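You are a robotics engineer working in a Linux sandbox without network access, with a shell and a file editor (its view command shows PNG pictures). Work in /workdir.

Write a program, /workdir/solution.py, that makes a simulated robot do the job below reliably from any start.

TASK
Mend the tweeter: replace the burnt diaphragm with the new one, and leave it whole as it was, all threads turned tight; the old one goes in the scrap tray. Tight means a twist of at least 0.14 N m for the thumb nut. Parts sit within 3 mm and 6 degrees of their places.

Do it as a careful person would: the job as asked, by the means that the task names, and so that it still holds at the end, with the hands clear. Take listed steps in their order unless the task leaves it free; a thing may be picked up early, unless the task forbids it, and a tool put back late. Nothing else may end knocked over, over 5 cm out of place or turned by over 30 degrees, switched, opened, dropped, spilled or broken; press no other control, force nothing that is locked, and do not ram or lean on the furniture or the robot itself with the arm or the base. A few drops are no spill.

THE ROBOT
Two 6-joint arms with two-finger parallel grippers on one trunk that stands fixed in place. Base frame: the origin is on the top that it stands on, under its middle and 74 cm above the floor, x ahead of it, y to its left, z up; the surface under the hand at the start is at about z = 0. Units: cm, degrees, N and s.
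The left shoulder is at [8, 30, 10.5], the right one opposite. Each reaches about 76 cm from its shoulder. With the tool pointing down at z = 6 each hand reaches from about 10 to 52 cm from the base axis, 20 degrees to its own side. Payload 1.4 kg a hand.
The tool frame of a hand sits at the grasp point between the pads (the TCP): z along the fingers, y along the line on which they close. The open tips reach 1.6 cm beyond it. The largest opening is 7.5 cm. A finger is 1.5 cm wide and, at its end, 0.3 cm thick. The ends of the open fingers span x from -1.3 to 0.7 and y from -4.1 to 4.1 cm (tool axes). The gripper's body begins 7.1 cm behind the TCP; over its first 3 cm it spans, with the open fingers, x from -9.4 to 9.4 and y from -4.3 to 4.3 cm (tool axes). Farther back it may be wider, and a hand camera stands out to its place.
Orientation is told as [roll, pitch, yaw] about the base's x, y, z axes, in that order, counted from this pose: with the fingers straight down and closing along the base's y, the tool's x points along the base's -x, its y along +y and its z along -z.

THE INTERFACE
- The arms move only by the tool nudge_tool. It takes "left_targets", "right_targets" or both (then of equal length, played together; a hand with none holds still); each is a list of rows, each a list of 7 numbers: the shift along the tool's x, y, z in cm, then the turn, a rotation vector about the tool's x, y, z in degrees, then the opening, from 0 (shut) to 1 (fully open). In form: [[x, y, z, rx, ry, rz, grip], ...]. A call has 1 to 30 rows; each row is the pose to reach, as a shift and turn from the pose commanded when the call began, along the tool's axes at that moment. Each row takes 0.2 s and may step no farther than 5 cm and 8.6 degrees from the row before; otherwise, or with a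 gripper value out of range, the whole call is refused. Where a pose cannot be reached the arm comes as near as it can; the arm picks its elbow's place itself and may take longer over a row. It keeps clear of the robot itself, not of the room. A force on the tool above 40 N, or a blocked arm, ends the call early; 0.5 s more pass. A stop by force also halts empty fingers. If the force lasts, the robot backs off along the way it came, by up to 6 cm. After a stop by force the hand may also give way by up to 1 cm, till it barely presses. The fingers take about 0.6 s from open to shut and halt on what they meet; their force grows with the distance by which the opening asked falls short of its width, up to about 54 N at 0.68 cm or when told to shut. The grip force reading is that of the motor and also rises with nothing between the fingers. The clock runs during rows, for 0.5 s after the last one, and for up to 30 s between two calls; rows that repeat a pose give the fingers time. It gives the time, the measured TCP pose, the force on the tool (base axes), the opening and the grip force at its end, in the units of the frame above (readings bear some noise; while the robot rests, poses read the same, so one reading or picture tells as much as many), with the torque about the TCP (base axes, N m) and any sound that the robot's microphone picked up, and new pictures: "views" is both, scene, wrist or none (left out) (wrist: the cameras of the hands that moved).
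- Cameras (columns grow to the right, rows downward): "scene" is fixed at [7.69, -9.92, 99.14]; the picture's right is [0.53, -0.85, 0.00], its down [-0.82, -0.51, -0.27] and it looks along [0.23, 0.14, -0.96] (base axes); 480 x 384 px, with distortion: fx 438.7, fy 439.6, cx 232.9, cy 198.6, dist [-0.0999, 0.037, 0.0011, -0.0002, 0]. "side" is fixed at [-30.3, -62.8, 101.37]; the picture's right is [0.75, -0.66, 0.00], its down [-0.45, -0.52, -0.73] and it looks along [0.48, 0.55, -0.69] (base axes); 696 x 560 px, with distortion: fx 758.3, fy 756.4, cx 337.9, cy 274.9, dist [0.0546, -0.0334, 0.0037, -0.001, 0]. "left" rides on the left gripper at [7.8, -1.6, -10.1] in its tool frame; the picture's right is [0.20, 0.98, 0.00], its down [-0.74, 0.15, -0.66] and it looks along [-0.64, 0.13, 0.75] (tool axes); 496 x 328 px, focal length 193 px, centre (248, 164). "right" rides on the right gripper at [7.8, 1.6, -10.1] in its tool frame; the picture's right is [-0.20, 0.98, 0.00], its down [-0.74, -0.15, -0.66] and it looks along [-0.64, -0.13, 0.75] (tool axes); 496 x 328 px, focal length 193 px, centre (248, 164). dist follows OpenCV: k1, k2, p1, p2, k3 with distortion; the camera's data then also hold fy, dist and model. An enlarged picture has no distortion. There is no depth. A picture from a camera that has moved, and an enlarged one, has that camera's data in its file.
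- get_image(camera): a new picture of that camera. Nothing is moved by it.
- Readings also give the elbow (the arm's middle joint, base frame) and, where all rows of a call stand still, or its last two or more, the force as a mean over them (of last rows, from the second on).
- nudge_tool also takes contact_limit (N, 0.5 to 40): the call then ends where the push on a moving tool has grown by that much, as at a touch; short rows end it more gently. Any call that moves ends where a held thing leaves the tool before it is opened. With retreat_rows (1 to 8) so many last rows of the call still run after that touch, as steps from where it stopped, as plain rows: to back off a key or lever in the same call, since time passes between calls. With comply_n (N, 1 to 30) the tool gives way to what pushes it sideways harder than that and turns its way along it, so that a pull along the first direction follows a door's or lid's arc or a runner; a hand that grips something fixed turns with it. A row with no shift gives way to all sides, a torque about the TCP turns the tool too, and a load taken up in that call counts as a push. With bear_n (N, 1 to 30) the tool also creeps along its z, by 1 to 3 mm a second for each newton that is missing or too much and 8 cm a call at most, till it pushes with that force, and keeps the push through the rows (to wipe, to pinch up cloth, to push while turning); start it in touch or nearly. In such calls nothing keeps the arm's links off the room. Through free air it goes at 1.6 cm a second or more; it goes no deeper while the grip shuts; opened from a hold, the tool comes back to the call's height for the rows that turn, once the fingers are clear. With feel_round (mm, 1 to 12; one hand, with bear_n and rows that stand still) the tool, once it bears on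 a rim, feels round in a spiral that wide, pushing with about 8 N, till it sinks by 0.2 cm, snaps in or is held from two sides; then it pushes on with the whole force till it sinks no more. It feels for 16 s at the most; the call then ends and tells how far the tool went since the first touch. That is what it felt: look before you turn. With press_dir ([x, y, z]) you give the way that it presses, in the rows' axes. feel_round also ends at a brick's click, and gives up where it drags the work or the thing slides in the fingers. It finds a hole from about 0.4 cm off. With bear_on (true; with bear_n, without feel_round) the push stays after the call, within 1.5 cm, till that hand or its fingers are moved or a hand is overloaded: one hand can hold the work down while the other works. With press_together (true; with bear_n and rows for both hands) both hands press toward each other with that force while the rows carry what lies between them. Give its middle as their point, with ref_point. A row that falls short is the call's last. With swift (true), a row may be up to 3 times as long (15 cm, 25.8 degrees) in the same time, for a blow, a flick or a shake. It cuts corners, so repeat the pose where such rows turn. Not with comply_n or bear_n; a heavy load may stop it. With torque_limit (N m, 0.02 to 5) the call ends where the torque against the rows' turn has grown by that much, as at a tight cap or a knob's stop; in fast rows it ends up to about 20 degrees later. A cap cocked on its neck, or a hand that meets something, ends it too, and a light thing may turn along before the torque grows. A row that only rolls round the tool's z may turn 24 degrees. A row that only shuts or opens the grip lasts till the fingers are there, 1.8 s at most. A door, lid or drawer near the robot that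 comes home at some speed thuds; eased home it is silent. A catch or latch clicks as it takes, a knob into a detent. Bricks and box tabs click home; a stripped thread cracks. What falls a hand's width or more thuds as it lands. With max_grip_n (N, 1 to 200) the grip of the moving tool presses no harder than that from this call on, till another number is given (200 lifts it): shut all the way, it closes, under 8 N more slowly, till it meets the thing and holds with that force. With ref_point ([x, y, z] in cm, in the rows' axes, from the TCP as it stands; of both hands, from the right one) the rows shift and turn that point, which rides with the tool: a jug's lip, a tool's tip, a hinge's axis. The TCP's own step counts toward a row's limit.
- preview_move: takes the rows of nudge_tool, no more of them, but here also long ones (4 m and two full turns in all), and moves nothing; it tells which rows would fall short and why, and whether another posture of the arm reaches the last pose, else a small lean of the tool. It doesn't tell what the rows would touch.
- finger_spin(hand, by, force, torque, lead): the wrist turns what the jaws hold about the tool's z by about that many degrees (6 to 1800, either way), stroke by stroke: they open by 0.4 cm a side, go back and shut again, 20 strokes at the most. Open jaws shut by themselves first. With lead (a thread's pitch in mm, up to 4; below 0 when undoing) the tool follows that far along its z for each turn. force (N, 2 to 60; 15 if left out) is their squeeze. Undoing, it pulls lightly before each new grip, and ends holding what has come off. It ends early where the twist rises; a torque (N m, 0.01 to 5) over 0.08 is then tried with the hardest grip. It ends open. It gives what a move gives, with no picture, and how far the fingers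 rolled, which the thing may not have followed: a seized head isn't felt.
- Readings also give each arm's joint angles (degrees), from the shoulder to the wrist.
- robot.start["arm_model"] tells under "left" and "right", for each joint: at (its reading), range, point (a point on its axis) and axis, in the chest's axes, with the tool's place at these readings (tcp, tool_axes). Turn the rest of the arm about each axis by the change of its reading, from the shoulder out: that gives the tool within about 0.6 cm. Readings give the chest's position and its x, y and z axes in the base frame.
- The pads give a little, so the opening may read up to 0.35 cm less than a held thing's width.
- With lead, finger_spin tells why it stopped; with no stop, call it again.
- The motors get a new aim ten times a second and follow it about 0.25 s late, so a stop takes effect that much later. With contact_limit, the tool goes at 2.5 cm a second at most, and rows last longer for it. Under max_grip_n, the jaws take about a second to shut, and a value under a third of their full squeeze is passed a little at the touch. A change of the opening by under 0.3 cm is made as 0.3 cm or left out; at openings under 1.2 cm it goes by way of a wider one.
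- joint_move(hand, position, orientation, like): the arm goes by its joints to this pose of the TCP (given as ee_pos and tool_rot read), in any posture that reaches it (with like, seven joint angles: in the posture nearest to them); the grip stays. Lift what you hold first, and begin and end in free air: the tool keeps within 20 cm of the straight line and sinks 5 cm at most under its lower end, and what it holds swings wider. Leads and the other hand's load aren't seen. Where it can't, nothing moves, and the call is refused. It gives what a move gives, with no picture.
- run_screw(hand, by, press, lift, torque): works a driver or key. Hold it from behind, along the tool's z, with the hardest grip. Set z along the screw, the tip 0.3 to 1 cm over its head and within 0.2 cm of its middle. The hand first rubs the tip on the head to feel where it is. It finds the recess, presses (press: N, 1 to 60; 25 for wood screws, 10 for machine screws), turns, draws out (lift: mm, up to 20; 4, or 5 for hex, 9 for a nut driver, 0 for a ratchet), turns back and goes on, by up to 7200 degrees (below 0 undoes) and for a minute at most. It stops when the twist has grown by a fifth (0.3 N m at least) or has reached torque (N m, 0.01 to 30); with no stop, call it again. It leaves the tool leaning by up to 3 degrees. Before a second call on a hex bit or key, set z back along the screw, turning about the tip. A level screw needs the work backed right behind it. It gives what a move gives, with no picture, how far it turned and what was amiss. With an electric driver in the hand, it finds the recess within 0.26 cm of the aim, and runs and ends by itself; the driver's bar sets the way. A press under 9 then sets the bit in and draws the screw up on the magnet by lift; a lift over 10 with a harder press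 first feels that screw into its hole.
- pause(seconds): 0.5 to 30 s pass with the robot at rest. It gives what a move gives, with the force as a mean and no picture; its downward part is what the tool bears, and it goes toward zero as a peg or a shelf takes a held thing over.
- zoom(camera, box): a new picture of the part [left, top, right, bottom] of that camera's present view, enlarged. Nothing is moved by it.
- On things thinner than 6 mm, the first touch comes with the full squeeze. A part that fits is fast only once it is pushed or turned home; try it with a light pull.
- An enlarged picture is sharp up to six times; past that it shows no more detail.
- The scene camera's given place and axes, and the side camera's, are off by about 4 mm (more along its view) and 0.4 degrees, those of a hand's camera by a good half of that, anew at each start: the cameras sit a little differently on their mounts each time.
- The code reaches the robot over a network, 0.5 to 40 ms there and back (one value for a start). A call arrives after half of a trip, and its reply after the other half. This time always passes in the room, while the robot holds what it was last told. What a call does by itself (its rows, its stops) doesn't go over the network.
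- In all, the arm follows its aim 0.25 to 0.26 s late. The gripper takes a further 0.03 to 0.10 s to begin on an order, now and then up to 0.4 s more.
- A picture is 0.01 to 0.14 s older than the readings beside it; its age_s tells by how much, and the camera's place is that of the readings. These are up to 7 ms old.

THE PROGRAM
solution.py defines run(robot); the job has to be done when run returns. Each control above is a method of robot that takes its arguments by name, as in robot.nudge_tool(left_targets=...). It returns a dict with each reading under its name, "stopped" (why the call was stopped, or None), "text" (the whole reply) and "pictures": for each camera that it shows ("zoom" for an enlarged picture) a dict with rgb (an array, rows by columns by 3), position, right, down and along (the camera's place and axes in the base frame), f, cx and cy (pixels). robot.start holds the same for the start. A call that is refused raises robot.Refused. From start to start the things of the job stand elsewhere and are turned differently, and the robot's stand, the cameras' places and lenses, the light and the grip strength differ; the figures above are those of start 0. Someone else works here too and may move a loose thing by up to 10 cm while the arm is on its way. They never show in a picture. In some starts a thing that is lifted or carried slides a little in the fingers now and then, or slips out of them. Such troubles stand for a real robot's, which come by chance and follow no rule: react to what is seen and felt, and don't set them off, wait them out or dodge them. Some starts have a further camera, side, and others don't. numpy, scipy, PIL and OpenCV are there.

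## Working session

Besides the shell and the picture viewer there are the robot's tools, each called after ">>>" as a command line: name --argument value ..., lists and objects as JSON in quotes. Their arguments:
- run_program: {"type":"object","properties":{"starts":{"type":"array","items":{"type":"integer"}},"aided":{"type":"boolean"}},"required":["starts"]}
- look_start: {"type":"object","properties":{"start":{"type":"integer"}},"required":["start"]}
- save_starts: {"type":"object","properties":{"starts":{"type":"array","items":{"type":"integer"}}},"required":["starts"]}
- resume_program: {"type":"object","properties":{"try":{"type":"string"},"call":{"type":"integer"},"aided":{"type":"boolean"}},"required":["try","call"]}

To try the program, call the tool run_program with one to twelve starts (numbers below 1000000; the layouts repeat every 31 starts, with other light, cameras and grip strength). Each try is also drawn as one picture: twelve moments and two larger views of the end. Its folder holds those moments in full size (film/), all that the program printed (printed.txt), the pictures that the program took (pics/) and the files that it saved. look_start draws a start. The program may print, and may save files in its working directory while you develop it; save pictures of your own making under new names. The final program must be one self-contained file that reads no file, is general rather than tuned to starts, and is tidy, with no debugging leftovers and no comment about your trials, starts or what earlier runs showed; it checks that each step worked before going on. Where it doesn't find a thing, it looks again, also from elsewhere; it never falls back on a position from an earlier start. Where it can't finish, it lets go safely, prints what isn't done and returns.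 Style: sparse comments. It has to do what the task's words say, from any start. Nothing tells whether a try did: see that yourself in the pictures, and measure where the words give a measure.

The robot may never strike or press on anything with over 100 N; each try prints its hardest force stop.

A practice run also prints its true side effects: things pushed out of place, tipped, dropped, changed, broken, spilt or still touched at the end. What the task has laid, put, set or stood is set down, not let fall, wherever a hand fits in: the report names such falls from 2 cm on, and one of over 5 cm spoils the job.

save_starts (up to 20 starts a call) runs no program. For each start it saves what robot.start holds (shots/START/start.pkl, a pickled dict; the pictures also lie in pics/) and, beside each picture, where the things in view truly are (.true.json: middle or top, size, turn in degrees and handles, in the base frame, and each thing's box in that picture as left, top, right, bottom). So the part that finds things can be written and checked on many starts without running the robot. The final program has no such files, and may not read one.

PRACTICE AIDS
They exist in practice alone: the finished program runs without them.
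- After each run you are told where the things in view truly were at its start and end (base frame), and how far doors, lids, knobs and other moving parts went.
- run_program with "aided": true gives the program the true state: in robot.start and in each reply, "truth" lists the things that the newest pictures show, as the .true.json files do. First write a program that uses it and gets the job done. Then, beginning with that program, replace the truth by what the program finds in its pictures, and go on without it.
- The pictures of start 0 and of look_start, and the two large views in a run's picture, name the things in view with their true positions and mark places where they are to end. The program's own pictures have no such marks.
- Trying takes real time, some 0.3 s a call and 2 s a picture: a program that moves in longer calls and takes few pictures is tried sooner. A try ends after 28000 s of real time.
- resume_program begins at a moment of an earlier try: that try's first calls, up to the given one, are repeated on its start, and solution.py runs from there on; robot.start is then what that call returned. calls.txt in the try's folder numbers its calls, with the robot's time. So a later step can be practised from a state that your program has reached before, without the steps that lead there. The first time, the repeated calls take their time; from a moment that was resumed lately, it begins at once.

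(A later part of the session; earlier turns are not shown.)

```bash
cd /workdir && python - <<'E'
from ed import *
sub('b_vis','''    def __init__(self, picture):
        self.rgb = picture['rgb']''','''    def __init__(self, picture, gains=1):
        self.rgb = picture['rgb']''')
sub('b_vis',"cv2.GaussianBlur(self.rgb.astype(np.float32), (0, 0), 0.9)","cv2.GaussianBlur(np.float32(self.rgb * gains), (0, 0), 0.9)")
sub('b_vis','''

def tint(image, material):''','''GREY = np.array([1.13, 1.01, 0.86])


def balance(rgb):
    """Gains that take out a camera's colour cast, most of this picture being grey under warm light."""
    rgb = rgb + 3.0
    return GREY / np.median(rgb / rgb.mean(2, keepdims=True), (0, 1))


def tint(image, material):''')
sub('c_arm','''robot.start['pictures'].items()}
''','''robot.start['pictures'].items()}
        self.gains = {name: balance(lens.rgb) for name, lens in self.lenses.items()}
''')
sub('c_arm',"['pictures'][camera])","['pictures'][camera], self.gains[camera])")
sub('c_arm',"['pictures']['zoom'])","['pictures']['zoom'], self.gains[camera])")
cut('b_vis','    def search(','    def shows_inside','''    def mirrored(self, T, pivot):
        """The other pose in which a round thing has the same silhouette."""
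        middle = apply(T, pivot)
        ray = middle - self.pose[:3, 3]
        mirror = np.eye(3) - 2 * np.outer(ray, ray) / (ray @ ray)
        return pose(middle, mirror @ T[:3, :3] * [-1, 1, 1]) @ inv(pose(pivot))

    def doubt(self, shape, T):
        """How much it speaks against this pose of a brass part that the picture is not dark at its hole."""
        T = inv(self.pose) @ T
        uv = self.pixels(apply(T, shape_points(shape)))
        uv = np.dstack(np.meshgrid(*np.linspace(uv.min(0), uv.max(0), 48).T)).reshape(-1, 2)
        seen = np.where(self.shows(uv), cast(np.array(shape), inv(T)[:3, 3], self.rays(uv) @ T[:3, :3])[1], -1)
        bright = np.log(sample(self.image, uv[None])[0].sum(1) + 30)
        hole, body = bright[seen == SOOT], bright[seen == BRASS]
        if not (len(hole) and len(body)):
            return 0.0
        return np.clip(0.45 + hole.mean() - body.mean(), 0, 0.5) * min(0.8, 24 * len(hole) / len(body))

    def search(self, shape, guesses, material, pivot):
        """Like match, for a thing in any attitude: the best fit is varied for as long as that helps."""
        best, spread = (None, -1), [1, 1, 1, 12, 12, 12]
        for _ in range(5):
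            fits = [self.match(shape, [guess], material, 2.5, spread, pivot) for guess in guesses]
            if material == BRASS:
                twin = self.mirrored(likeliest(fits)[0], pivot)
                fits.append(self.match(shape, [twin], material, 0, spread, pivot, 0.15))
                fits = [(T, share - self.doubt(shape, T)) for T, share in fits]
            T, share = likeliest(fits)
            if share < best[1] + 0.01:
                break
            best = T, share
            if not 0.35 < share < 0.9:
                break
            guesses = [moved(T @ pose(pivot), [0, 0, z, *tilt]) @ inv(pose(pivot))
                       for z in (-1.2, 0, 1.2) for tilt in 22 * np.r_[np.eye(3), -np.eye(3)]]
        self.fit(shape, inv(self.pose) @ best[0], [.001] * 6, [4], pivot)  #DEV
        return best

''')
sub('b_vis',"max(results, key=lambda result: result[1])","likeliest(results)")
sub('b_vis','''def cast(shape, origin, rays):''','''def likeliest(results):
    return max(results, key=lambda result: result[1])


def cast(shape, origin, rays):''')
sub('f_bench',"max((view.fill(TRAY_BOX, T, BRASS) for T in guesses), key=lambda result: result[1])","likeliest(view.fill(TRAY_BOX, T, BRASS) for T in guesses)")
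sub('f_bench','''        seen, share = view.match(part.shape, [T], part.material, reach, [0.5, 0.5, 0.5, 4, 4, 5], part.pivot)
''','''        seen, share = likeliest(view.match(part.shape, [T], part.material, far, [0.5, 0.5, 0.5, 4, 4, 5], part.pivot)
                                for far in (reach, 0))
''')
E
cat > t.py <<'E'
exec(open('nut.py').read())
cv2.setNumThreads(1)
out={fn:get(fn).search(p.shape,p.attitudes(point),BRASS,p.pivot) for fn,(point,fits) in sorted(D.items())[int(sys.argv[1])::2]}
pickle.dump(out,open(f'v/new{sys.argv[1]}.pkl','wb'))
E
export OMP_NUM_THREADS=1 OPENBLAS_NUM_THREADS=1; time (python t.py 0 & python t.py 1; wait)
cat > t2.py <<'E'
exec(open('nut.py').read())
M={**pickle.load(open('v/mir0.pkl','rb')),**pickle.load(open('v/mir1.pkl','rb'))}
Nw={**pickle.load(open('v/new0.pkl','rb')),**pickle.load(open('v/new1.pkl','rb'))}
ims=[];n=0
for fn,c in sorted(Nw.items()):
    a=M[fn][0][0] if fn in M else (c[0],0)
    if max(a[1],c[1])<=.55: continue
    n+=1; diff=np.degrees(np.arccos(np.clip(a[0][:3,2]@c[0][:3,2],-1,1)))
    if diff>20 or min(a[1],c[1])<.65:
        v=get(fn); ims+=[crop(v,f[0],'%s%.0f %.2f'%(t,tilt_of(f[0]),f[1])) for f,t in ((a,fn.split('start')[1][:3]+' '),(c,'NEW '))]
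print(n,len(ims)//2); sheet(ims[:80],10,'v/m.png')
E
python t2.py
```

```text
124 12
real	1m33.911s
user	2m51.770s
sys	0m10.813s
```

View /workdir/v/m.png

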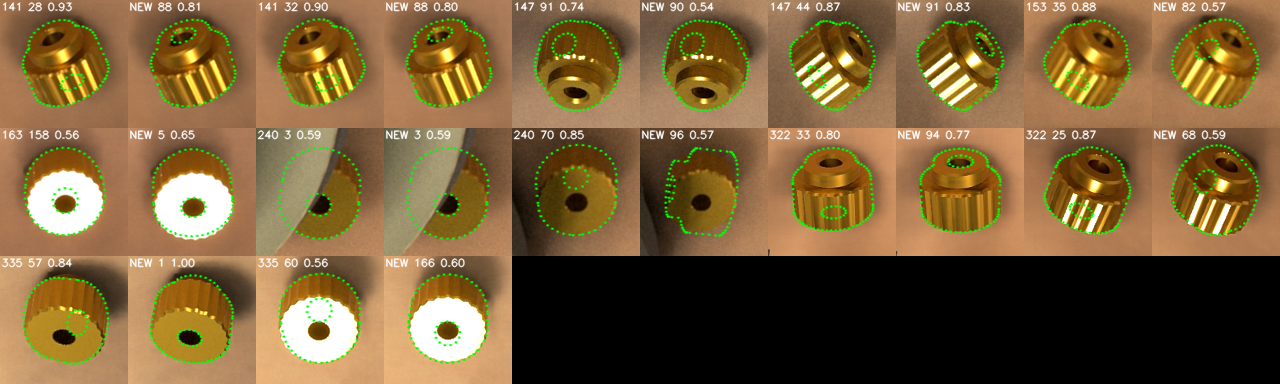

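```bash
cd /workdir && python - <<'E'
from ed import *
sub('f_bench',"            if share > 0.55 and not is_other(","            if share > (0.62 if k + part.misses < 3 else 0.55) and not is_other(")
sub('f_bench',"""        else:
            raise Trouble(f'the {part.name} is nowhere to be seen')""","""        else:
            part.misses += 1
            raise Trouble(f'the {part.name} is nowhere to be seen')""")
sub('b_vis',"        self.hidden = np.zeros(self.rgb.shape[:2], np.uint8)\n","        self.hidden = np.zeros(self.rgb.shape[:2], np.uint8)\n        self.gains = gains  #DEV\n")
s=open('off.py').read().replace("v.rgb.astype(np.float32)","np.float32(v.rgb*d.get('gains',1))"); open('off.py','w').write(s)
E
cat > t.py <<'E'
exec(open('off.py').read())
import re
cv2.setNumThreads(1)
parts={p.name[:5]:p for p in (thumb_nut(0),diaphragm('burnt diaphragm'),diaphragm('new diaphragm'),back_cover())}
ims=[];n=0;fixed=0
for lg in sorted(glob.glob('runs/02[67]_*/log.txt')+glob.glob('runs/0[34]*/log.txt')):
    for m in re.finditer(r'R exam .*? (\d\.\d\d) \[.* (s\d+_ex)',open(lg).read()):
        if float(m[1])>.75: continue
        v,(name,T)=load(lg[:-7]+m[2]+'.pkl'); p=parts[name[:5]]; n+=1
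        a=v.match(p.shape,[T],p.material,1,[.5,.5,.5,4,4,5],p.pivot); b=v.match(p.shape,[T],p.material,0,[.5,.5,.5,4,4,5],p.pivot)
        if b[1]>.55 and b[1]>a[1] and length(between(a[0],b[0])[:3])>.25:
            im=draw(v); cv2.putText(im,'%s %s %.2f>%.2f'%(lg[5:-8].replace('start',''),m[2][:4],a[1],b[1]),(4,30),0,1,(0,255,255),2); ims.append(im)
print(n,len(ims)); sheet(ims[::max(1,len(ims)//24)][:24],6,'v/m.png',.42)
E
python t.py; cat > t2.py <<'E'
exec(open('off.py').read())
ims=[]
for fn in ['runs/048_start333/s051_tray.pkl','runs/048_start333/s052_tray.pkl']+sorted(glob.glob('runs/048_start325/s*_tray.pkl'))[1:2]:
    v,(T,)=load(fn); im=v.rgb[:,:,::-1].copy(); c=v.colour_map(BRASS)
    m=np.uint8(np.dstack([c]*3)*127+128)
    uv=np.int32(v.pixels(apply(inv(v.pose)@T,TRAY_BOX)))
    for x in (im,m):
        for a in range(8):
            for b in (1,2,4):
                if not a&b: cv2.line(x,tuple(uv[a]),tuple(uv[a|b]),(0,0,255),1)
    ims+=[im[:180,100:420],m[:180,100:420]]; print(T[:3,3],v.pose[:3,3])
sheet(ims,2,'v/n.png',1.5)
E
python t2.py
```

```text
85 26
[ 42.35 -14.55   1.1 ] [28.86 -9.33 14.05]
[ 41.15 -14.55   1.1 ] [31.15 -8.37 14.2 ]
[ 41.05 -14.05   1.1 ] [27.63 -9.32 14.6 ]
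```

View /workdir/v/m.png

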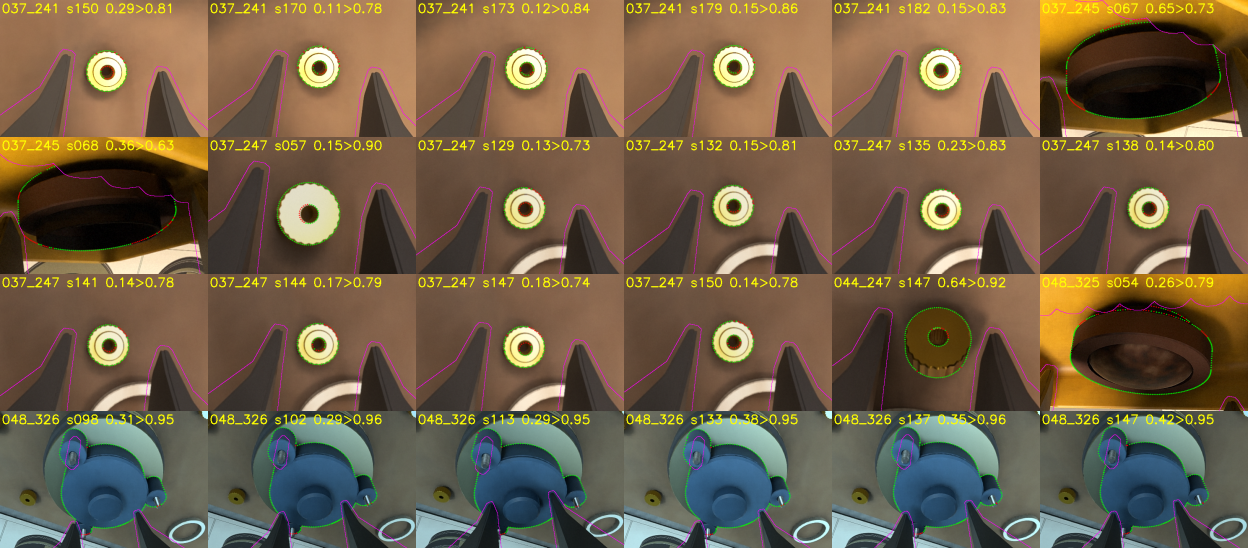

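View /workdir/v/n.png

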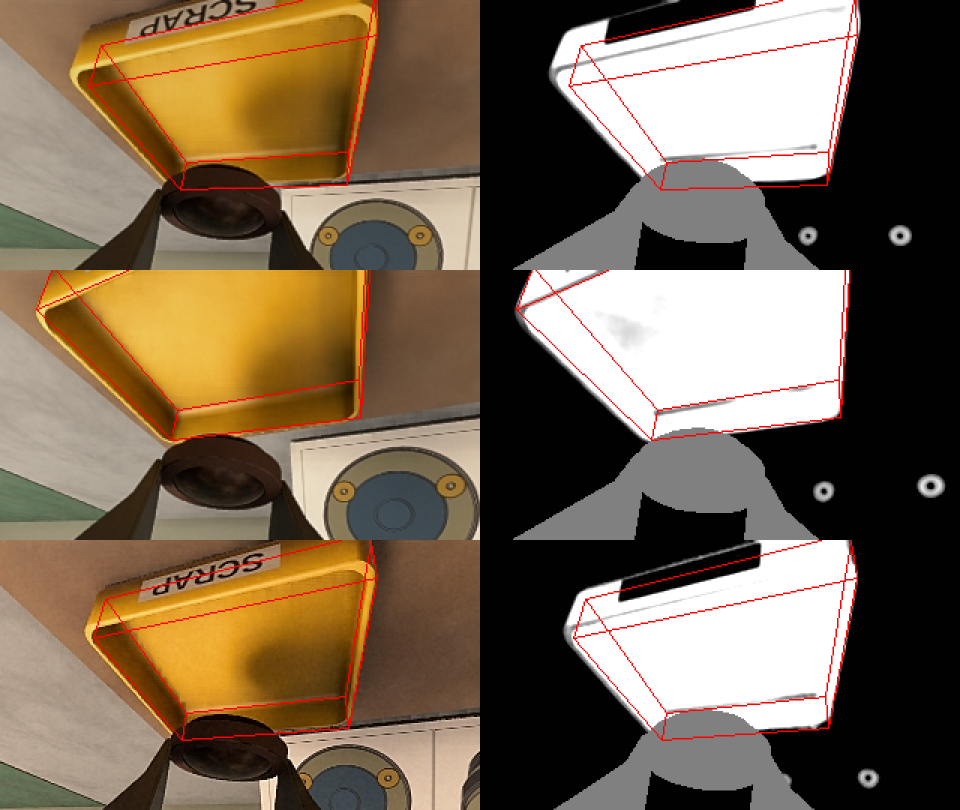

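```bash
cd /workdir && cat > t2.py <<'E'
exec(open('off.py').read())
import re
cv2.setNumThreads(1)
orig=View.colour_map
cases=[]
for lg in sorted(glob.glob('runs/02[1-37]_*/log.txt')+glob.glob('runs/026_*/log.txt')+glob.glob('runs/037_*/log.txt')+glob.glob('runs/048_*/log.txt')):
    L=open(lg).read(); m=re.search(r'R tweeter \S+ \[\s*(\S+)\s+(\S+)',L)
    true=np.array([float(m[1])+4,float(m[2])-21.5])
    for m in list(re.finditer(r'R tray .* (s\d+_tray)',L))[:4]:
        v,(T,)=load(lg[:-7]+m[1]+'.pkl')
        if length(T[:2,3]-true)<2.6 and abs(wrap(heading_of(T)-87,180))<12: cases.append((lg[:-7]+m[1]+'.pkl',true))
print(len(cases))
for w in (1,.5,.3,.15):
    View.colour_map=lambda s,m:np.maximum(orig(s,m),-w)
    E={0:[],1:[]}
    for fn,true in cases:
        v,(T,)=load(fn); T=moved(T,[.6,-.5,0,0,0,4]); r=v.fill(TRAY_BOX,T,BRASS)
        E[int(v.pose[2,3]<40)].append([*(r[0][:2,3]-true),wrap(heading_of(r[0])-87,180),r[2]])
    for k in E: A=np.array(E[k]); print(w,'hand' if k else 'fixed',len(A),'mean',A.mean(0),'sd',A.std(0),'max',np.abs(A[:,:3]).max(0),'minshare %.2f'%A[:,3].min())
E
python t2.py
```

```text
210
1 fixed 107 mean [ 0.13 -0.16  0.01  0.82] sd [0.38 0.36 2.48 0.14] max [ 1.51  1.44 11.  ] minshare 0.29
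1 hand 103 mean [ 0.54 -0.19 -0.13  0.94] sd [0.49 0.24 1.47 0.12] max [1.88 0.83 8.  ] minshare 0.02
0.5 fixed 107 mean [ 0.09 -0.14  0.17  0.82] sd [0.38 0.36 2.25 0.13] max [1.51 1.64 8.  ] minshare 0.31
0.5 hand 103 mean [ 0.38 -0.17 -0.13  0.93] sd [0.39 0.24 1.35 0.12] max [1.54 0.83 8.  ] minshare 0.02
0.3 fixed 107 mean [ 0.03 -0.1   0.28  0.81] sd [0.38 0.36 2.42 0.13] max [1.51 1.94 8.  ] minshare 0.31
0.3 hand 103 mean [ 0.32 -0.16 -0.12  0.92] sd [0.37 0.24 1.38 0.12] max [1.21 0.83 8.  ] minshare 0.02
0.15 fixed 107 mean [ 0.02 -0.03  0.87  0.81] sd [0.39 0.37 2.68 0.13] max [ 1.51  1.94 10.4 ] minshare 0.31
0.15 hand 103 mean [ 0.27 -0.16 -0.16  0.91] sd [0.35 0.24 1.   0.12] max [1.11 0.83 4.2 ] minshare 0.02
```

```bash
cd /workdir && python - <<'E'
from ed import *
sub('b_vis',"colour, camera = self.colour_map(material), inv(self.pose)","colour, camera = np.maximum(self.colour_map(material), -0.3), inv(self.pose)")
sub('h_job',"if length(between(before, self.tray)[:2]) < 0.8:","if length(between(before, self.tray)[:2]) < 1.2:")
sub('g_hands',"        if tilt_of(T) > 5:\n            part.lose(T)","        if tilt_of(T) > 5 or (part.misses and part in self.nuts):\n            part.lose(T)")
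sub('h_job',"troubles > 12","troubles > 20")
sub('h_job',"for _ in range(100):","for _ in range(130):")
E
./final.sh; awk 'length>120' solution.py; ./mk.sh; timeout 500 python mock.py 3 13 2>&1 | tail -4 | cut -c1-150; rm -f s[0-9][0-9][0-9]_*.jpg s[0-9][0-9][0-9]_*.pkl log.txt cp_s_*.pkl
```

```text
1863 lines
unused top []
unused methods []
unused attrs set()
3 The tweeter is mended.;    short 0 t 391 cpu 25 l10 r10 l10 l10 l10 l10 l10 ['[ -6.45 -11.5    1.2 ]'] [['-84.00', '84.00']]
13 The tweeter is mended.;    short 0 t 380 cpu 22 l10 l15 l10 l10 l10 l10 l10 ['[-7.7 11.   1.2]'] []
```

>>> run_program --starts '[326,172,335,333,336,337,338,339,340]'

```text
start 326: the program ran to its end; ended at 966 s after 575 calls; force stops 0; side effects: none; picture: runs/049_start326/film.png
truly, at the start (base frame, cm): new diaphragm middle [39.8, 14.2, 2.2], turned 14.0 degrees; back cover middle [32.0, -7.5, 8.5], turned -90.0 degrees; thumb nut middle [28.9, -11.5, 9.6], turned -90.0 degrees; thumb nut middle [35.8, -7.5, 9.6], turned -90.0 degrees; thumb nut middle [28.9, -3.5, 9.6], turned -90.0 degrees; scrap tray top [35.2, -29.0, 1.5], turned -93.0 degrees; scrap tray middle [35.2, -29.0, 2.4], turned -93.0 degrees; tweeter magnet middle [31.2, -7.5, 5.6], turned -90.0 degrees; tweeter leaflet middle [56.5, -9.0, 13.3], turned -90.0 degrees; brown job board middle [30.7, -7.5, 1.0], turned -90.0 degrees
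truly, at the end (base frame, cm): new diaphragm middle [31.2, -7.4, 7.1], turned 17.0 degrees; back cover middle [32.1, -7.5, 8.5], turned -91.0 degrees; thumb nut middle [28.9, -11.5, 9.6], turned -141.0 degrees; thumb nut middle [35.8, -7.5, 9.6], turned -139.0 degrees; thumb nut middle [28.9, -3.5, 9.6], turned -127.0 degrees; burnt diaphragm middle [35.7, -28.8, 2.5], turned -89.0 degrees; scrap tray top [35.2, -29.0, 1.5], turned -93.0 degrees; scrap tray middle [35.2, -29.0, 2.4], turned -93.0 degrees
the back cover slipped out of the fingers
The tweeter is mended.

start 172: the program ran to its end; ended at 924 s after 589 calls; force stops 0; side effects: none; picture: runs/049_start172/film.png
truly, at the start (base frame, cm): new diaphragm middle [34.8, 15.2, 2.1], turned 98.0 degrees; back cover middle [32.0, 2.5, 8.5], turned -90.0 degrees; thumb nut middle [28.9, -1.5, 9.6], turned -90.0 degrees; thumb nut middle [35.8, 2.5, 9.6], turned -90.0 degrees; thumb nut middle [28.9, 6.5, 9.6], turned -90.0 degrees; scrap tray top [35.2, -19.0, 1.5], turned -93.0 degrees; scrap tray middle [35.2, -19.0, 2.4], turned -93.0 degrees; tweeter magnet middle [31.2, 2.5, 5.6], turned -90.0 degrees; brown job board middle [30.7, 2.5, 1.0], turned -90.0 degrees; tweeter leaflet middle [56.0, 2.5, 13.3], turned -90.0 degrees
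truly, at the end (base frame, cm): new diaphragm middle [31.1, 2.6, 7.1], turned 123.0 degrees; back cover middle [32.1, 2.5, 8.5], turned -90.0 degrees; thumb nut middle [28.9, -1.5, 9.6], turned -132.0 degrees; thumb nut middle [35.8, 2.5, 9.6], turned -74.0 degrees; thumb nut middle [28.9, 6.5, 9.6], turned -157.0 degrees; burnt diaphragm middle [35.6, -18.8, 2.5], turned -77.0 degrees; scrap tray top [35.2, -19.0, 1.5], turned -93.0 degrees; valve carton middle [16.2, -90.8, 1.2], turned -10.0 degrees; scrap tray middle [35.2, -19.0, 2.4], turned -93.0 degrees
The tweeter is mended.

start 335: the program ran to its end; ended at 928 s after 595 calls; force stops 0; side effects: none; picture: runs/049_start335/film.png
truly, at the start (base frame, cm): new diaphragm middle [37.6, 20.9, 2.1], turned -74.0 degrees; back cover middle [37.0, 7.5, 8.5], turned -90.0 degrees; thumb nut middle [33.9, 3.5, 9.6], turned -90.0 degrees; thumb nut middle [40.8, 7.5, 9.6], turned -90.0 degrees; thumb nut middle [33.9, 11.5, 9.6], turned -90.0 degrees; scrap tray top [40.2, -14.0, 1.5], turned -93.0 degrees; scrap tray middle [40.2, -14.0, 2.4], turned -93.0 degrees; tweeter magnet middle [36.2, 7.5, 5.6], turned -90.0 degrees; brown job board middle [35.7, 7.5, 1.0], turned -90.0 degrees; tweeter leaflet middle [62.0, 6.3, 13.3], turned -93.0 degrees
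truly, at the end (base frame, cm): back cover middle [37.0, 7.5, 8.5], turned -90.0 degrees; thumb nut middle [33.9, 3.5, 9.6], turned 162.0 degrees; thumb nut middle [40.8, 7.5, 9.6], turned -151.0 degrees; thumb nut middle [33.9, 11.5, 9.6], turned -152.0 degrees; burnt diaphragm middle [41.0, -14.2, 2.5], turned -60.0 degrees; scrap tray top [40.2, -14.0, 1.5], turned -93.0 degrees; valve carton middle [21.2, -85.8, 1.2], turned -10.0 degrees; brown mailer left inner wall middle [9.7, -95.7, 0.2], turned to -0.0 degrees (shut 90.0, open 0.0)
truly, parts that move: brown mailer left inner wall turns from 90 (shut) to 0 (open) degrees: -0 at the start, -0 to -0 on the way, -0 at the end
The tweeter is mended.

start 333: the program ran to its end; ended at 969 s after 621 calls; force stops 0; side effects: none; picture: runs/049_start333/film.png
truly, at the start (base frame, cm): new diaphragm middle [24.9, 7.3, 2.1], turned -138.0 degrees; back cover middle [37.0, 7.5, 8.5], turned -90.0 degrees; thumb nut middle [33.9, 3.5, 9.6], turned -90.0 degrees; thumb nut middle [40.8, 7.5, 9.6], turned -90.0 degrees; thumb nut middle [33.9, 11.5, 9.6], turned -90.0 degrees; scrap tray top [40.2, -14.0, 1.5], turned -93.0 degrees; scrap tray middle [40.2, -14.0, 2.4], turned -93.0 degrees; tweeter magnet middle [36.2, 7.5, 5.6], turned -90.0 degrees; brown job board middle [35.7, 7.5, 1.0], turned -90.0 degrees; tweeter leaflet middle [61.9, 7.5, 13.3], turned -91.0 degrees
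truly, at the end (base frame, cm): back cover middle [37.0, 7.5, 8.5], turned -90.0 degrees; thumb nut middle [33.9, 3.5, 9.6], turned -139.0 degrees; thumb nut middle [40.8, 7.5, 9.6], turned -160.0 degrees; thumb nut middle [33.9, 11.5, 9.6], turned -65.0 degrees; burnt diaphragm middle [40.8, -14.2, 2.5], turned -67.0 degrees; scrap tray top [40.2, -14.0, 1.5], turned -93.0 degrees; valve carton middle [21.2, -85.8, 1.2], turned -10.0 degrees; brown mailer left inner wall middle [9.7, -95.7, 0.2], turned to -0.0 degrees (shut 90.0, open 0.0)
truly, parts that move: brown mailer left inner wall turns from 90 (shut) to 0 (open) degrees: -0 at the start, -0 to -0 on the way, -0 at the end
The tweeter is mended.

start 336: the program ran to its end; ended at 1150 s after 713 calls; force stops 0; side effects: none; picture: runs/049_start336/film.png
truly, at the start (base frame, cm): new diaphragm middle [32.1, 26.2, 2.2], turned 167.0 degrees; back cover middle [32.0, 2.5, 8.5], turned -90.0 degrees; thumb nut middle [28.9, -1.5, 9.6], turned -90.0 degrees; thumb nut middle [35.8, 2.5, 9.6], turned -90.0 degrees; thumb nut middle [28.9, 6.5, 9.6], turned -90.0 degrees; scrap tray top [35.2, -19.0, 1.5], turned -93.0 degrees; scrap tray middle [35.2, -19.0, 2.4], turned -93.0 degrees; tweeter magnet middle [31.2, 2.5, 5.6], turned -90.0 degrees; brown job board middle [30.7, 2.5, 1.0], turned -90.0 degrees; tweeter leaflet middle [57.2, 1.6, 13.3], turned -92.0 degrees
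truly, at the end (base frame, cm): new diaphragm middle [31.1, 2.5, 7.1], turned 171.0 degrees; back cover middle [32.0, 2.5, 8.5], turned -90.0 degrees; thumb nut middle [28.9, -1.5, 9.6], turned -150.0 degrees; thumb nut middle [35.8, 2.5, 9.6], turned 66.0 degrees; thumb nut middle [28.9, 6.5, 9.6], turned -162.0 degrees; burnt diaphragm middle [35.4, -18.9, 2.5], turned -68.0 degrees; scrap tray top [35.2, -19.0, 1.5], turned -93.0 degrees; valve carton middle [16.2, -90.8, 1.2], turned -10.0 degrees; scrap tray middle [35.2, -19.0, 2.4], turned -93.0 degrees
the thumb nut 1 slipped out of the fingers
the back cover slipped out of the fingers
The tweeter is mended.

start 337: the program ran to its end; ended at 931 s after 562 calls; force stops 0; side effects: none; picture: runs/049_start337/film.png
truly, at the start (base frame, cm): new diaphragm middle [40.3, 10.4, 2.2], turned -115.0 degrees; back cover middle [32.0, -7.5, 8.5], turned -90.0 degrees; thumb nut middle [28.9, -11.5, 9.6], turned -90.0 degrees; thumb nut middle [35.8, -7.5, 9.6], turned -90.0 degrees; thumb nut middle [28.9, -3.5, 9.6], turned -90.0 degrees; scrap tray top [35.2, -29.0, 1.5], turned -93.0 degrees; scrap tray middle [35.2, -29.0, 2.4], turned -93.0 degrees; tweeter magnet middle [31.2, -7.5, 5.6], turned -90.0 degrees; brown job board middle [30.7, -7.5, 1.0], turned -90.0 degrees; tweeter leaflet middle [57.9, -7.5, 13.3], turned -90.0 degrees
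truly, at the end (base frame, cm): new diaphragm middle [31.3, -7.5, 7.1], turned -88.0 degrees; back cover middle [32.0, -7.5, 8.5], turned -91.0 degrees; thumb nut middle [28.9, -11.5, 9.6], turned -160.0 degrees; thumb nut middle [35.8, -7.5, 9.6], turned -143.0 degrees; thumb nut middle [28.9, -3.5, 9.6], turned -129.0 degrees; burnt diaphragm middle [35.6, -29.0, 2.5], turned -92.0 degrees; scrap tray top [35.2, -29.0, 1.5], turned -93.0 degrees; scrap tray middle [35.2, -29.0, 2.4], turned -93.0 degrees
The tweeter is mended.

start 338: the program ran to its end; ended at 974 s after 588 calls; force stops 0; side effects: none; picture: runs/049_start338/film.png
truly, at the start (base frame, cm): new diaphragm middle [32.3, 11.1, 2.1], turned 95.0 degrees; back cover middle [32.0, -2.5, 8.5], turned -90.0 degrees; thumb nut middle [28.9, -6.5, 9.6], turned -90.0 degrees; thumb nut middle [35.8, -2.5, 9.6], turned -90.0 degrees; thumb nut middle [28.9, 1.5, 9.6], turned -90.0 degrees; scrap tray top [35.2, -24.0, 1.5], turned -93.0 degrees; scrap tray middle [35.2, -24.0, 2.4], turned -93.0 degrees; tweeter magnet middle [31.2, -2.5, 5.6], turned -90.0 degrees; brown job board middle [30.7, -2.5, 1.0], turned -90.0 degrees; tweeter leaflet middle [56.7, -2.6, 13.3], turned -92.0 degrees
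truly, at the end (base frame, cm): new diaphragm middle [31.2, -2.5, 7.1], turned 62.0 degrees; back cover middle [32.0, -2.5, 8.5], turned -90.0 degrees; thumb nut middle [28.9, -6.5, 9.6], turned -163.0 degrees; thumb nut middle [35.8, -2.5, 9.6], turned -164.0 degrees; thumb nut middle [28.9, 1.5, 9.6], turned -132.0 degrees; burnt diaphragm middle [35.4, -24.1, 2.5], turned -81.0 degrees; scrap tray top [35.2, -24.0, 1.5], turned -93.0 degrees; scrap tray middle [35.2, -24.0, 2.4], turned -93.0 degrees; valve carton middle [16.2, -95.8, 1.2], turned -10.0 degrees
the back cover slipped out of the fingers
The tweeter is mended.

start 339: the program ran to its end; ended at 1067 s after 656 calls; force stops 0; side effects: none; picture: runs/049_start339/film.png
truly, at the start (base frame, cm): new diaphragm middle [44.9, 6.9, 2.1], turned 38.0 degrees; back cover middle [37.0, -7.5, 8.5], turned -90.0 degrees; thumb nut middle [33.9, -11.5, 9.6], turned -90.0 degrees; thumb nut middle [40.8, -7.5, 9.6], turned -90.0 degrees; thumb nut middle [33.9, -3.5, 9.6], turned -90.0 degrees; scrap tray top [40.2, -29.0, 1.5], turned -93.0 degrees; scrap tray middle [40.2, -29.0, 2.4], turned -93.0 degrees; tweeter magnet middle [36.2, -7.5, 5.6], turned -90.0 degrees; brown job board middle [35.7, -7.5, 1.0], turned -90.0 degrees; tweeter leaflet middle [62.7, -10.5, 13.3], turned -90.0 degrees
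truly, at the end (base frame, cm): new diaphragm middle [36.2, -7.5, 7.1], turned 89.0 degrees; back cover middle [37.0, -7.6, 8.5], turned -90.0 degrees; thumb nut middle [33.9, -11.5, 9.6], turned 124.0 degrees; thumb nut middle [40.8, -7.5, 9.6], turned -164.0 degrees; thumb nut middle [33.9, -3.5, 9.6], turned -140.0 degrees; burnt diaphragm middle [40.5, -28.9, 2.5], turned -87.0 degrees; scrap tray top [40.2, -29.0, 1.5], turned -93.0 degrees; scrap tray middle [40.2, -29.0, 2.4], turned -93.0 degrees
the thumb nut 3 slipped out of the fingers
The tweeter is mended.

start 340: the program ran to its end; ended at 1031 s after 631 calls; force stops 0; side effects: none; picture: runs/049_start340/film.png
truly, at the start (base frame, cm): new diaphragm middle [27.1, 20.5, 2.1], turned -51.0 degrees; back cover middle [37.0, 7.5, 8.5], turned -90.0 degrees; thumb nut middle [33.9, 3.5, 9.6], turned -90.0 degrees; thumb nut middle [40.8, 7.5, 9.6], turned -90.0 degrees; thumb nut middle [33.9, 11.5, 9.6], turned -90.0 degrees; scrap tray top [40.2, -14.0, 1.5], turned -93.0 degrees; scrap tray middle [40.2, -14.0, 2.4], turned -93.0 degrees; tweeter magnet middle [36.2, 7.5, 5.6], turned -90.0 degrees; brown job board middle [35.7, 7.5, 1.0], turned -90.0 degrees; tweeter leaflet middle [61.8, 7.0, 13.3], turned -92.0 degrees
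truly, at the end (base frame, cm): back cover middle [37.0, 7.5, 8.5], turned -90.0 degrees; thumb nut middle [33.9, 3.5, 9.6], turned -88.0 degrees; thumb nut middle [40.8, 7.5, 9.6], turned -147.0 degrees; thumb nut middle [33.9, 11.5, 9.6], turned -75.0 degrees; burnt diaphragm middle [40.9, -14.2, 2.5], turned -68.0 degrees; scrap tray top [40.2, -14.0, 1.5], turned -93.0 degrees; valve carton middle [21.2, -85.8, 1.2], turned -10.0 degrees; brown mailer left inner wall middle [9.7, -95.7, 0.2], turned to -0.0 degrees (shut 90.0, open 0.0)
truly, parts that move: brown mailer left inner wall turns from 90 (shut) to 0 (open) degrees: -0 at the start, -0 to -0 on the way, -0 at the end
the new diaphragm slipped out of the fingers
The tweeter is mended.
```

```bash
cd /workdir; cp -r src src_v6; python - <<'E'
import re,glob,collections,numpy as np
S=collections.defaultdict(list)
for lg in sorted(glob.glob('runs/049_*/log.txt')):
    L=open(lg).read()
    for k,pat in (('sight',r'R sight \w+ (\d\.\d\d)'),('exam',r'R exam [a-z ]+\d? ?(\d\.\d\d)'),('inhand',r'R inhand [a-z ]+\d? ?(\d\.\d\d)'),('tips',r'R tips \w+ (\d\.\d\d)'),('tweeter',r'R tweeter (\d\.\d\d)'),('tray',r'R tray (\d\.\d\d)')):
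        S[k]+=[(float(x),lg[14:17]) for x in re.findall(pat,L)]
for k,v in S.items(): print(k,len(v),sorted(v)[:7])
E
for s in 336 339; do echo == $s; grep -A200 "TROUBLE" runs/049_start$s/log.txt | grep "TROUBLE\|R find\|R plan\|R spot" | cut -c1-90 | head -22; done
```

```text
sight 603 [(0.71, '339'), (0.72, '326'), (0.72, '337'), (0.73, '333'), (0.73, '336'), (0.73, '337'), (0.73, '340')]
exam 330 [(0.51, '339'), (0.69, '340'), (0.74, '336'), (0.77, '326'), (0.78, '336'), (0.78, '338'), (0.79, '336')]
inhand 373 [(0.36, '326'), (0.51, '338'), (0.59, '326'), (0.64, '326'), (0.74, '172'), (0.74, '337'), (0.74, '339')]
tips 0 []
tweeter 9 [(0.89, '336'), (0.91, '340'), (0.95, '172'), (0.95, '326'), (0.95, '337'), (0.95, '339'), (0.96, '333')]
tray 27 [(0.8, '337'), (0.84, '339'), (0.85, '172'), (0.87, '337'), (0.88, '338'), (0.88, '339'), (0.89, '172')]
== 336
[177 364s] R TROUBLE the thumb nut 1 slipped out of the fingers
[187 379s] R find thumb nut 1 0.21 [32.27 12.17  7.17] 66.01 s041_find
[189 382s] R find thumb nut 1 0.97 [35.37 12.25  1.5 ] 175.42 s042_find
[191 384s] R plan thumb nut 1 left -10 0.00
[201 396s] R spot thumb nut 1 [ 6.83 12.93  2.69] 126.26 6.30 1
[213 416s] R find thumb nut 1 0.95 [38.78 16.39  1.73] 177.03 s050_find
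[215 418s] R plan thumb nut 1 left 40 15.00
[226 431s] R spot thumb nut 1 [ 5.58 14.18  2.48] 110.18 5.36 13
[237 452s] R find thumb nut 1 0.92 [35.87 16.75  1.94] 88.51 s058_find
[239 454s] R plan thumb nut 1 left 0 -90.00
[249 465s] R spot thumb nut 1 [ 6.83 14.18  1.62] 53.80 6.46 1
[262 487s] R find thumb nut 1 0.90 [38.08 16.84  1.71] 57.09 s066_find
[264 488s] R plan thumb nut 1 left 0 0.00
[274 497s] R spot thumb nut 1 [ 6.83 14.18  1.25] 13.56 6.38 1
[286 515s] R find thumb nut 1 1.00 [37.28 17.21  1.93] 0.90 s074_find
[288 516s] R plan back cover left 10 7.50
[298 530s] R TROUBLE the back cover slipped out of the fingers
[302 534s] R find back cover 0.99 [30.54  3.01  8.83] 0.39 s079_find
[304 538s] R plan back cover left 10 7.50
[314 550s] R spot back cover [-6.92 10.43  1.2 ] 0.00 6.86 0
[325 565s] R plan burnt diaphragm right 10 -52.50
[348 606s] R plan new diaphragm left 10 0.00
== 339
[72 149s] R TROUBLE the thumb nut 3 slipped out of the fingers
[82 163s] R find thumb nut 3 0.01 [32.41 -7.74  7.26] 177.98 s027_find
[84 167s] R find thumb nut 3 0.43 [ 35.01 -16.76   1.93] 94.63 s028_find
[86 174s] R find thumb nut 3 1.00 [ 35.14 -17.     1.72] 175.07 s029_find
[88 176s] R plan thumb nut 3 right 40 22.50
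[98 189s] R spot thumb nut 3 [ -8.22 -20.13   2.43] 107.48 5.36 15
[110 213s] R find thumb nut 3 0.62 [ 28.78 -26.89   1.54] 78.32 s037_find
[118 224s] R find thumb nut 3 0.96 [ 28.58 -27.21   2.07] 90.55 s043_find
[120 226s] R plan thumb nut 3 right 40 -82.50
[132 237s] R spot thumb nut 3 [ -9.47 -23.88   1.23] 11.96 5.87 4
[143 260s] R find thumb nut 3 1.00 [ 27.42 -31.43   1.92] 1.08 s052_find
[179 348s] R spot thumb nut 2 [-8.22  7.37  1.1 ] 0.00 5.89 10
```

```bash
cd /workdir && ./final.sh && awk 'length>120' solution.py | wc -l && grep -n "DEV\|log(\|snap(\|open(\|pickle\|truth\|BLOB" solution.py | grep -v "np.log(" ; grep -n "#" solution.py | cut -c1-110; cp solution.py sol_050.py
```

```text
1863 lines
unused top []
unused methods []
unused attrs set()
0
12:# ---------------------------------------------------------------- poses
138:# ---------------------------------------------------------------- shapes
139:# A shape is a list of upright cylinders: x, y, radius, bottom, top, material.
184:# ---------------------------------------------------------------- vision
506:# ---------------------------------------------------------------- arms
768:# ---------------------------------------------------------------- room to move
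848:# ---------------------------------------------------------------- parts
961:# ---------------------------------------------------------------- the bench
1266:# ---------------------------------------------------------------- handling
1605:# ---------------------------------------------------------------- the job
1607:SNUG, TIGHT = 0.15, 0.25  # N m
```

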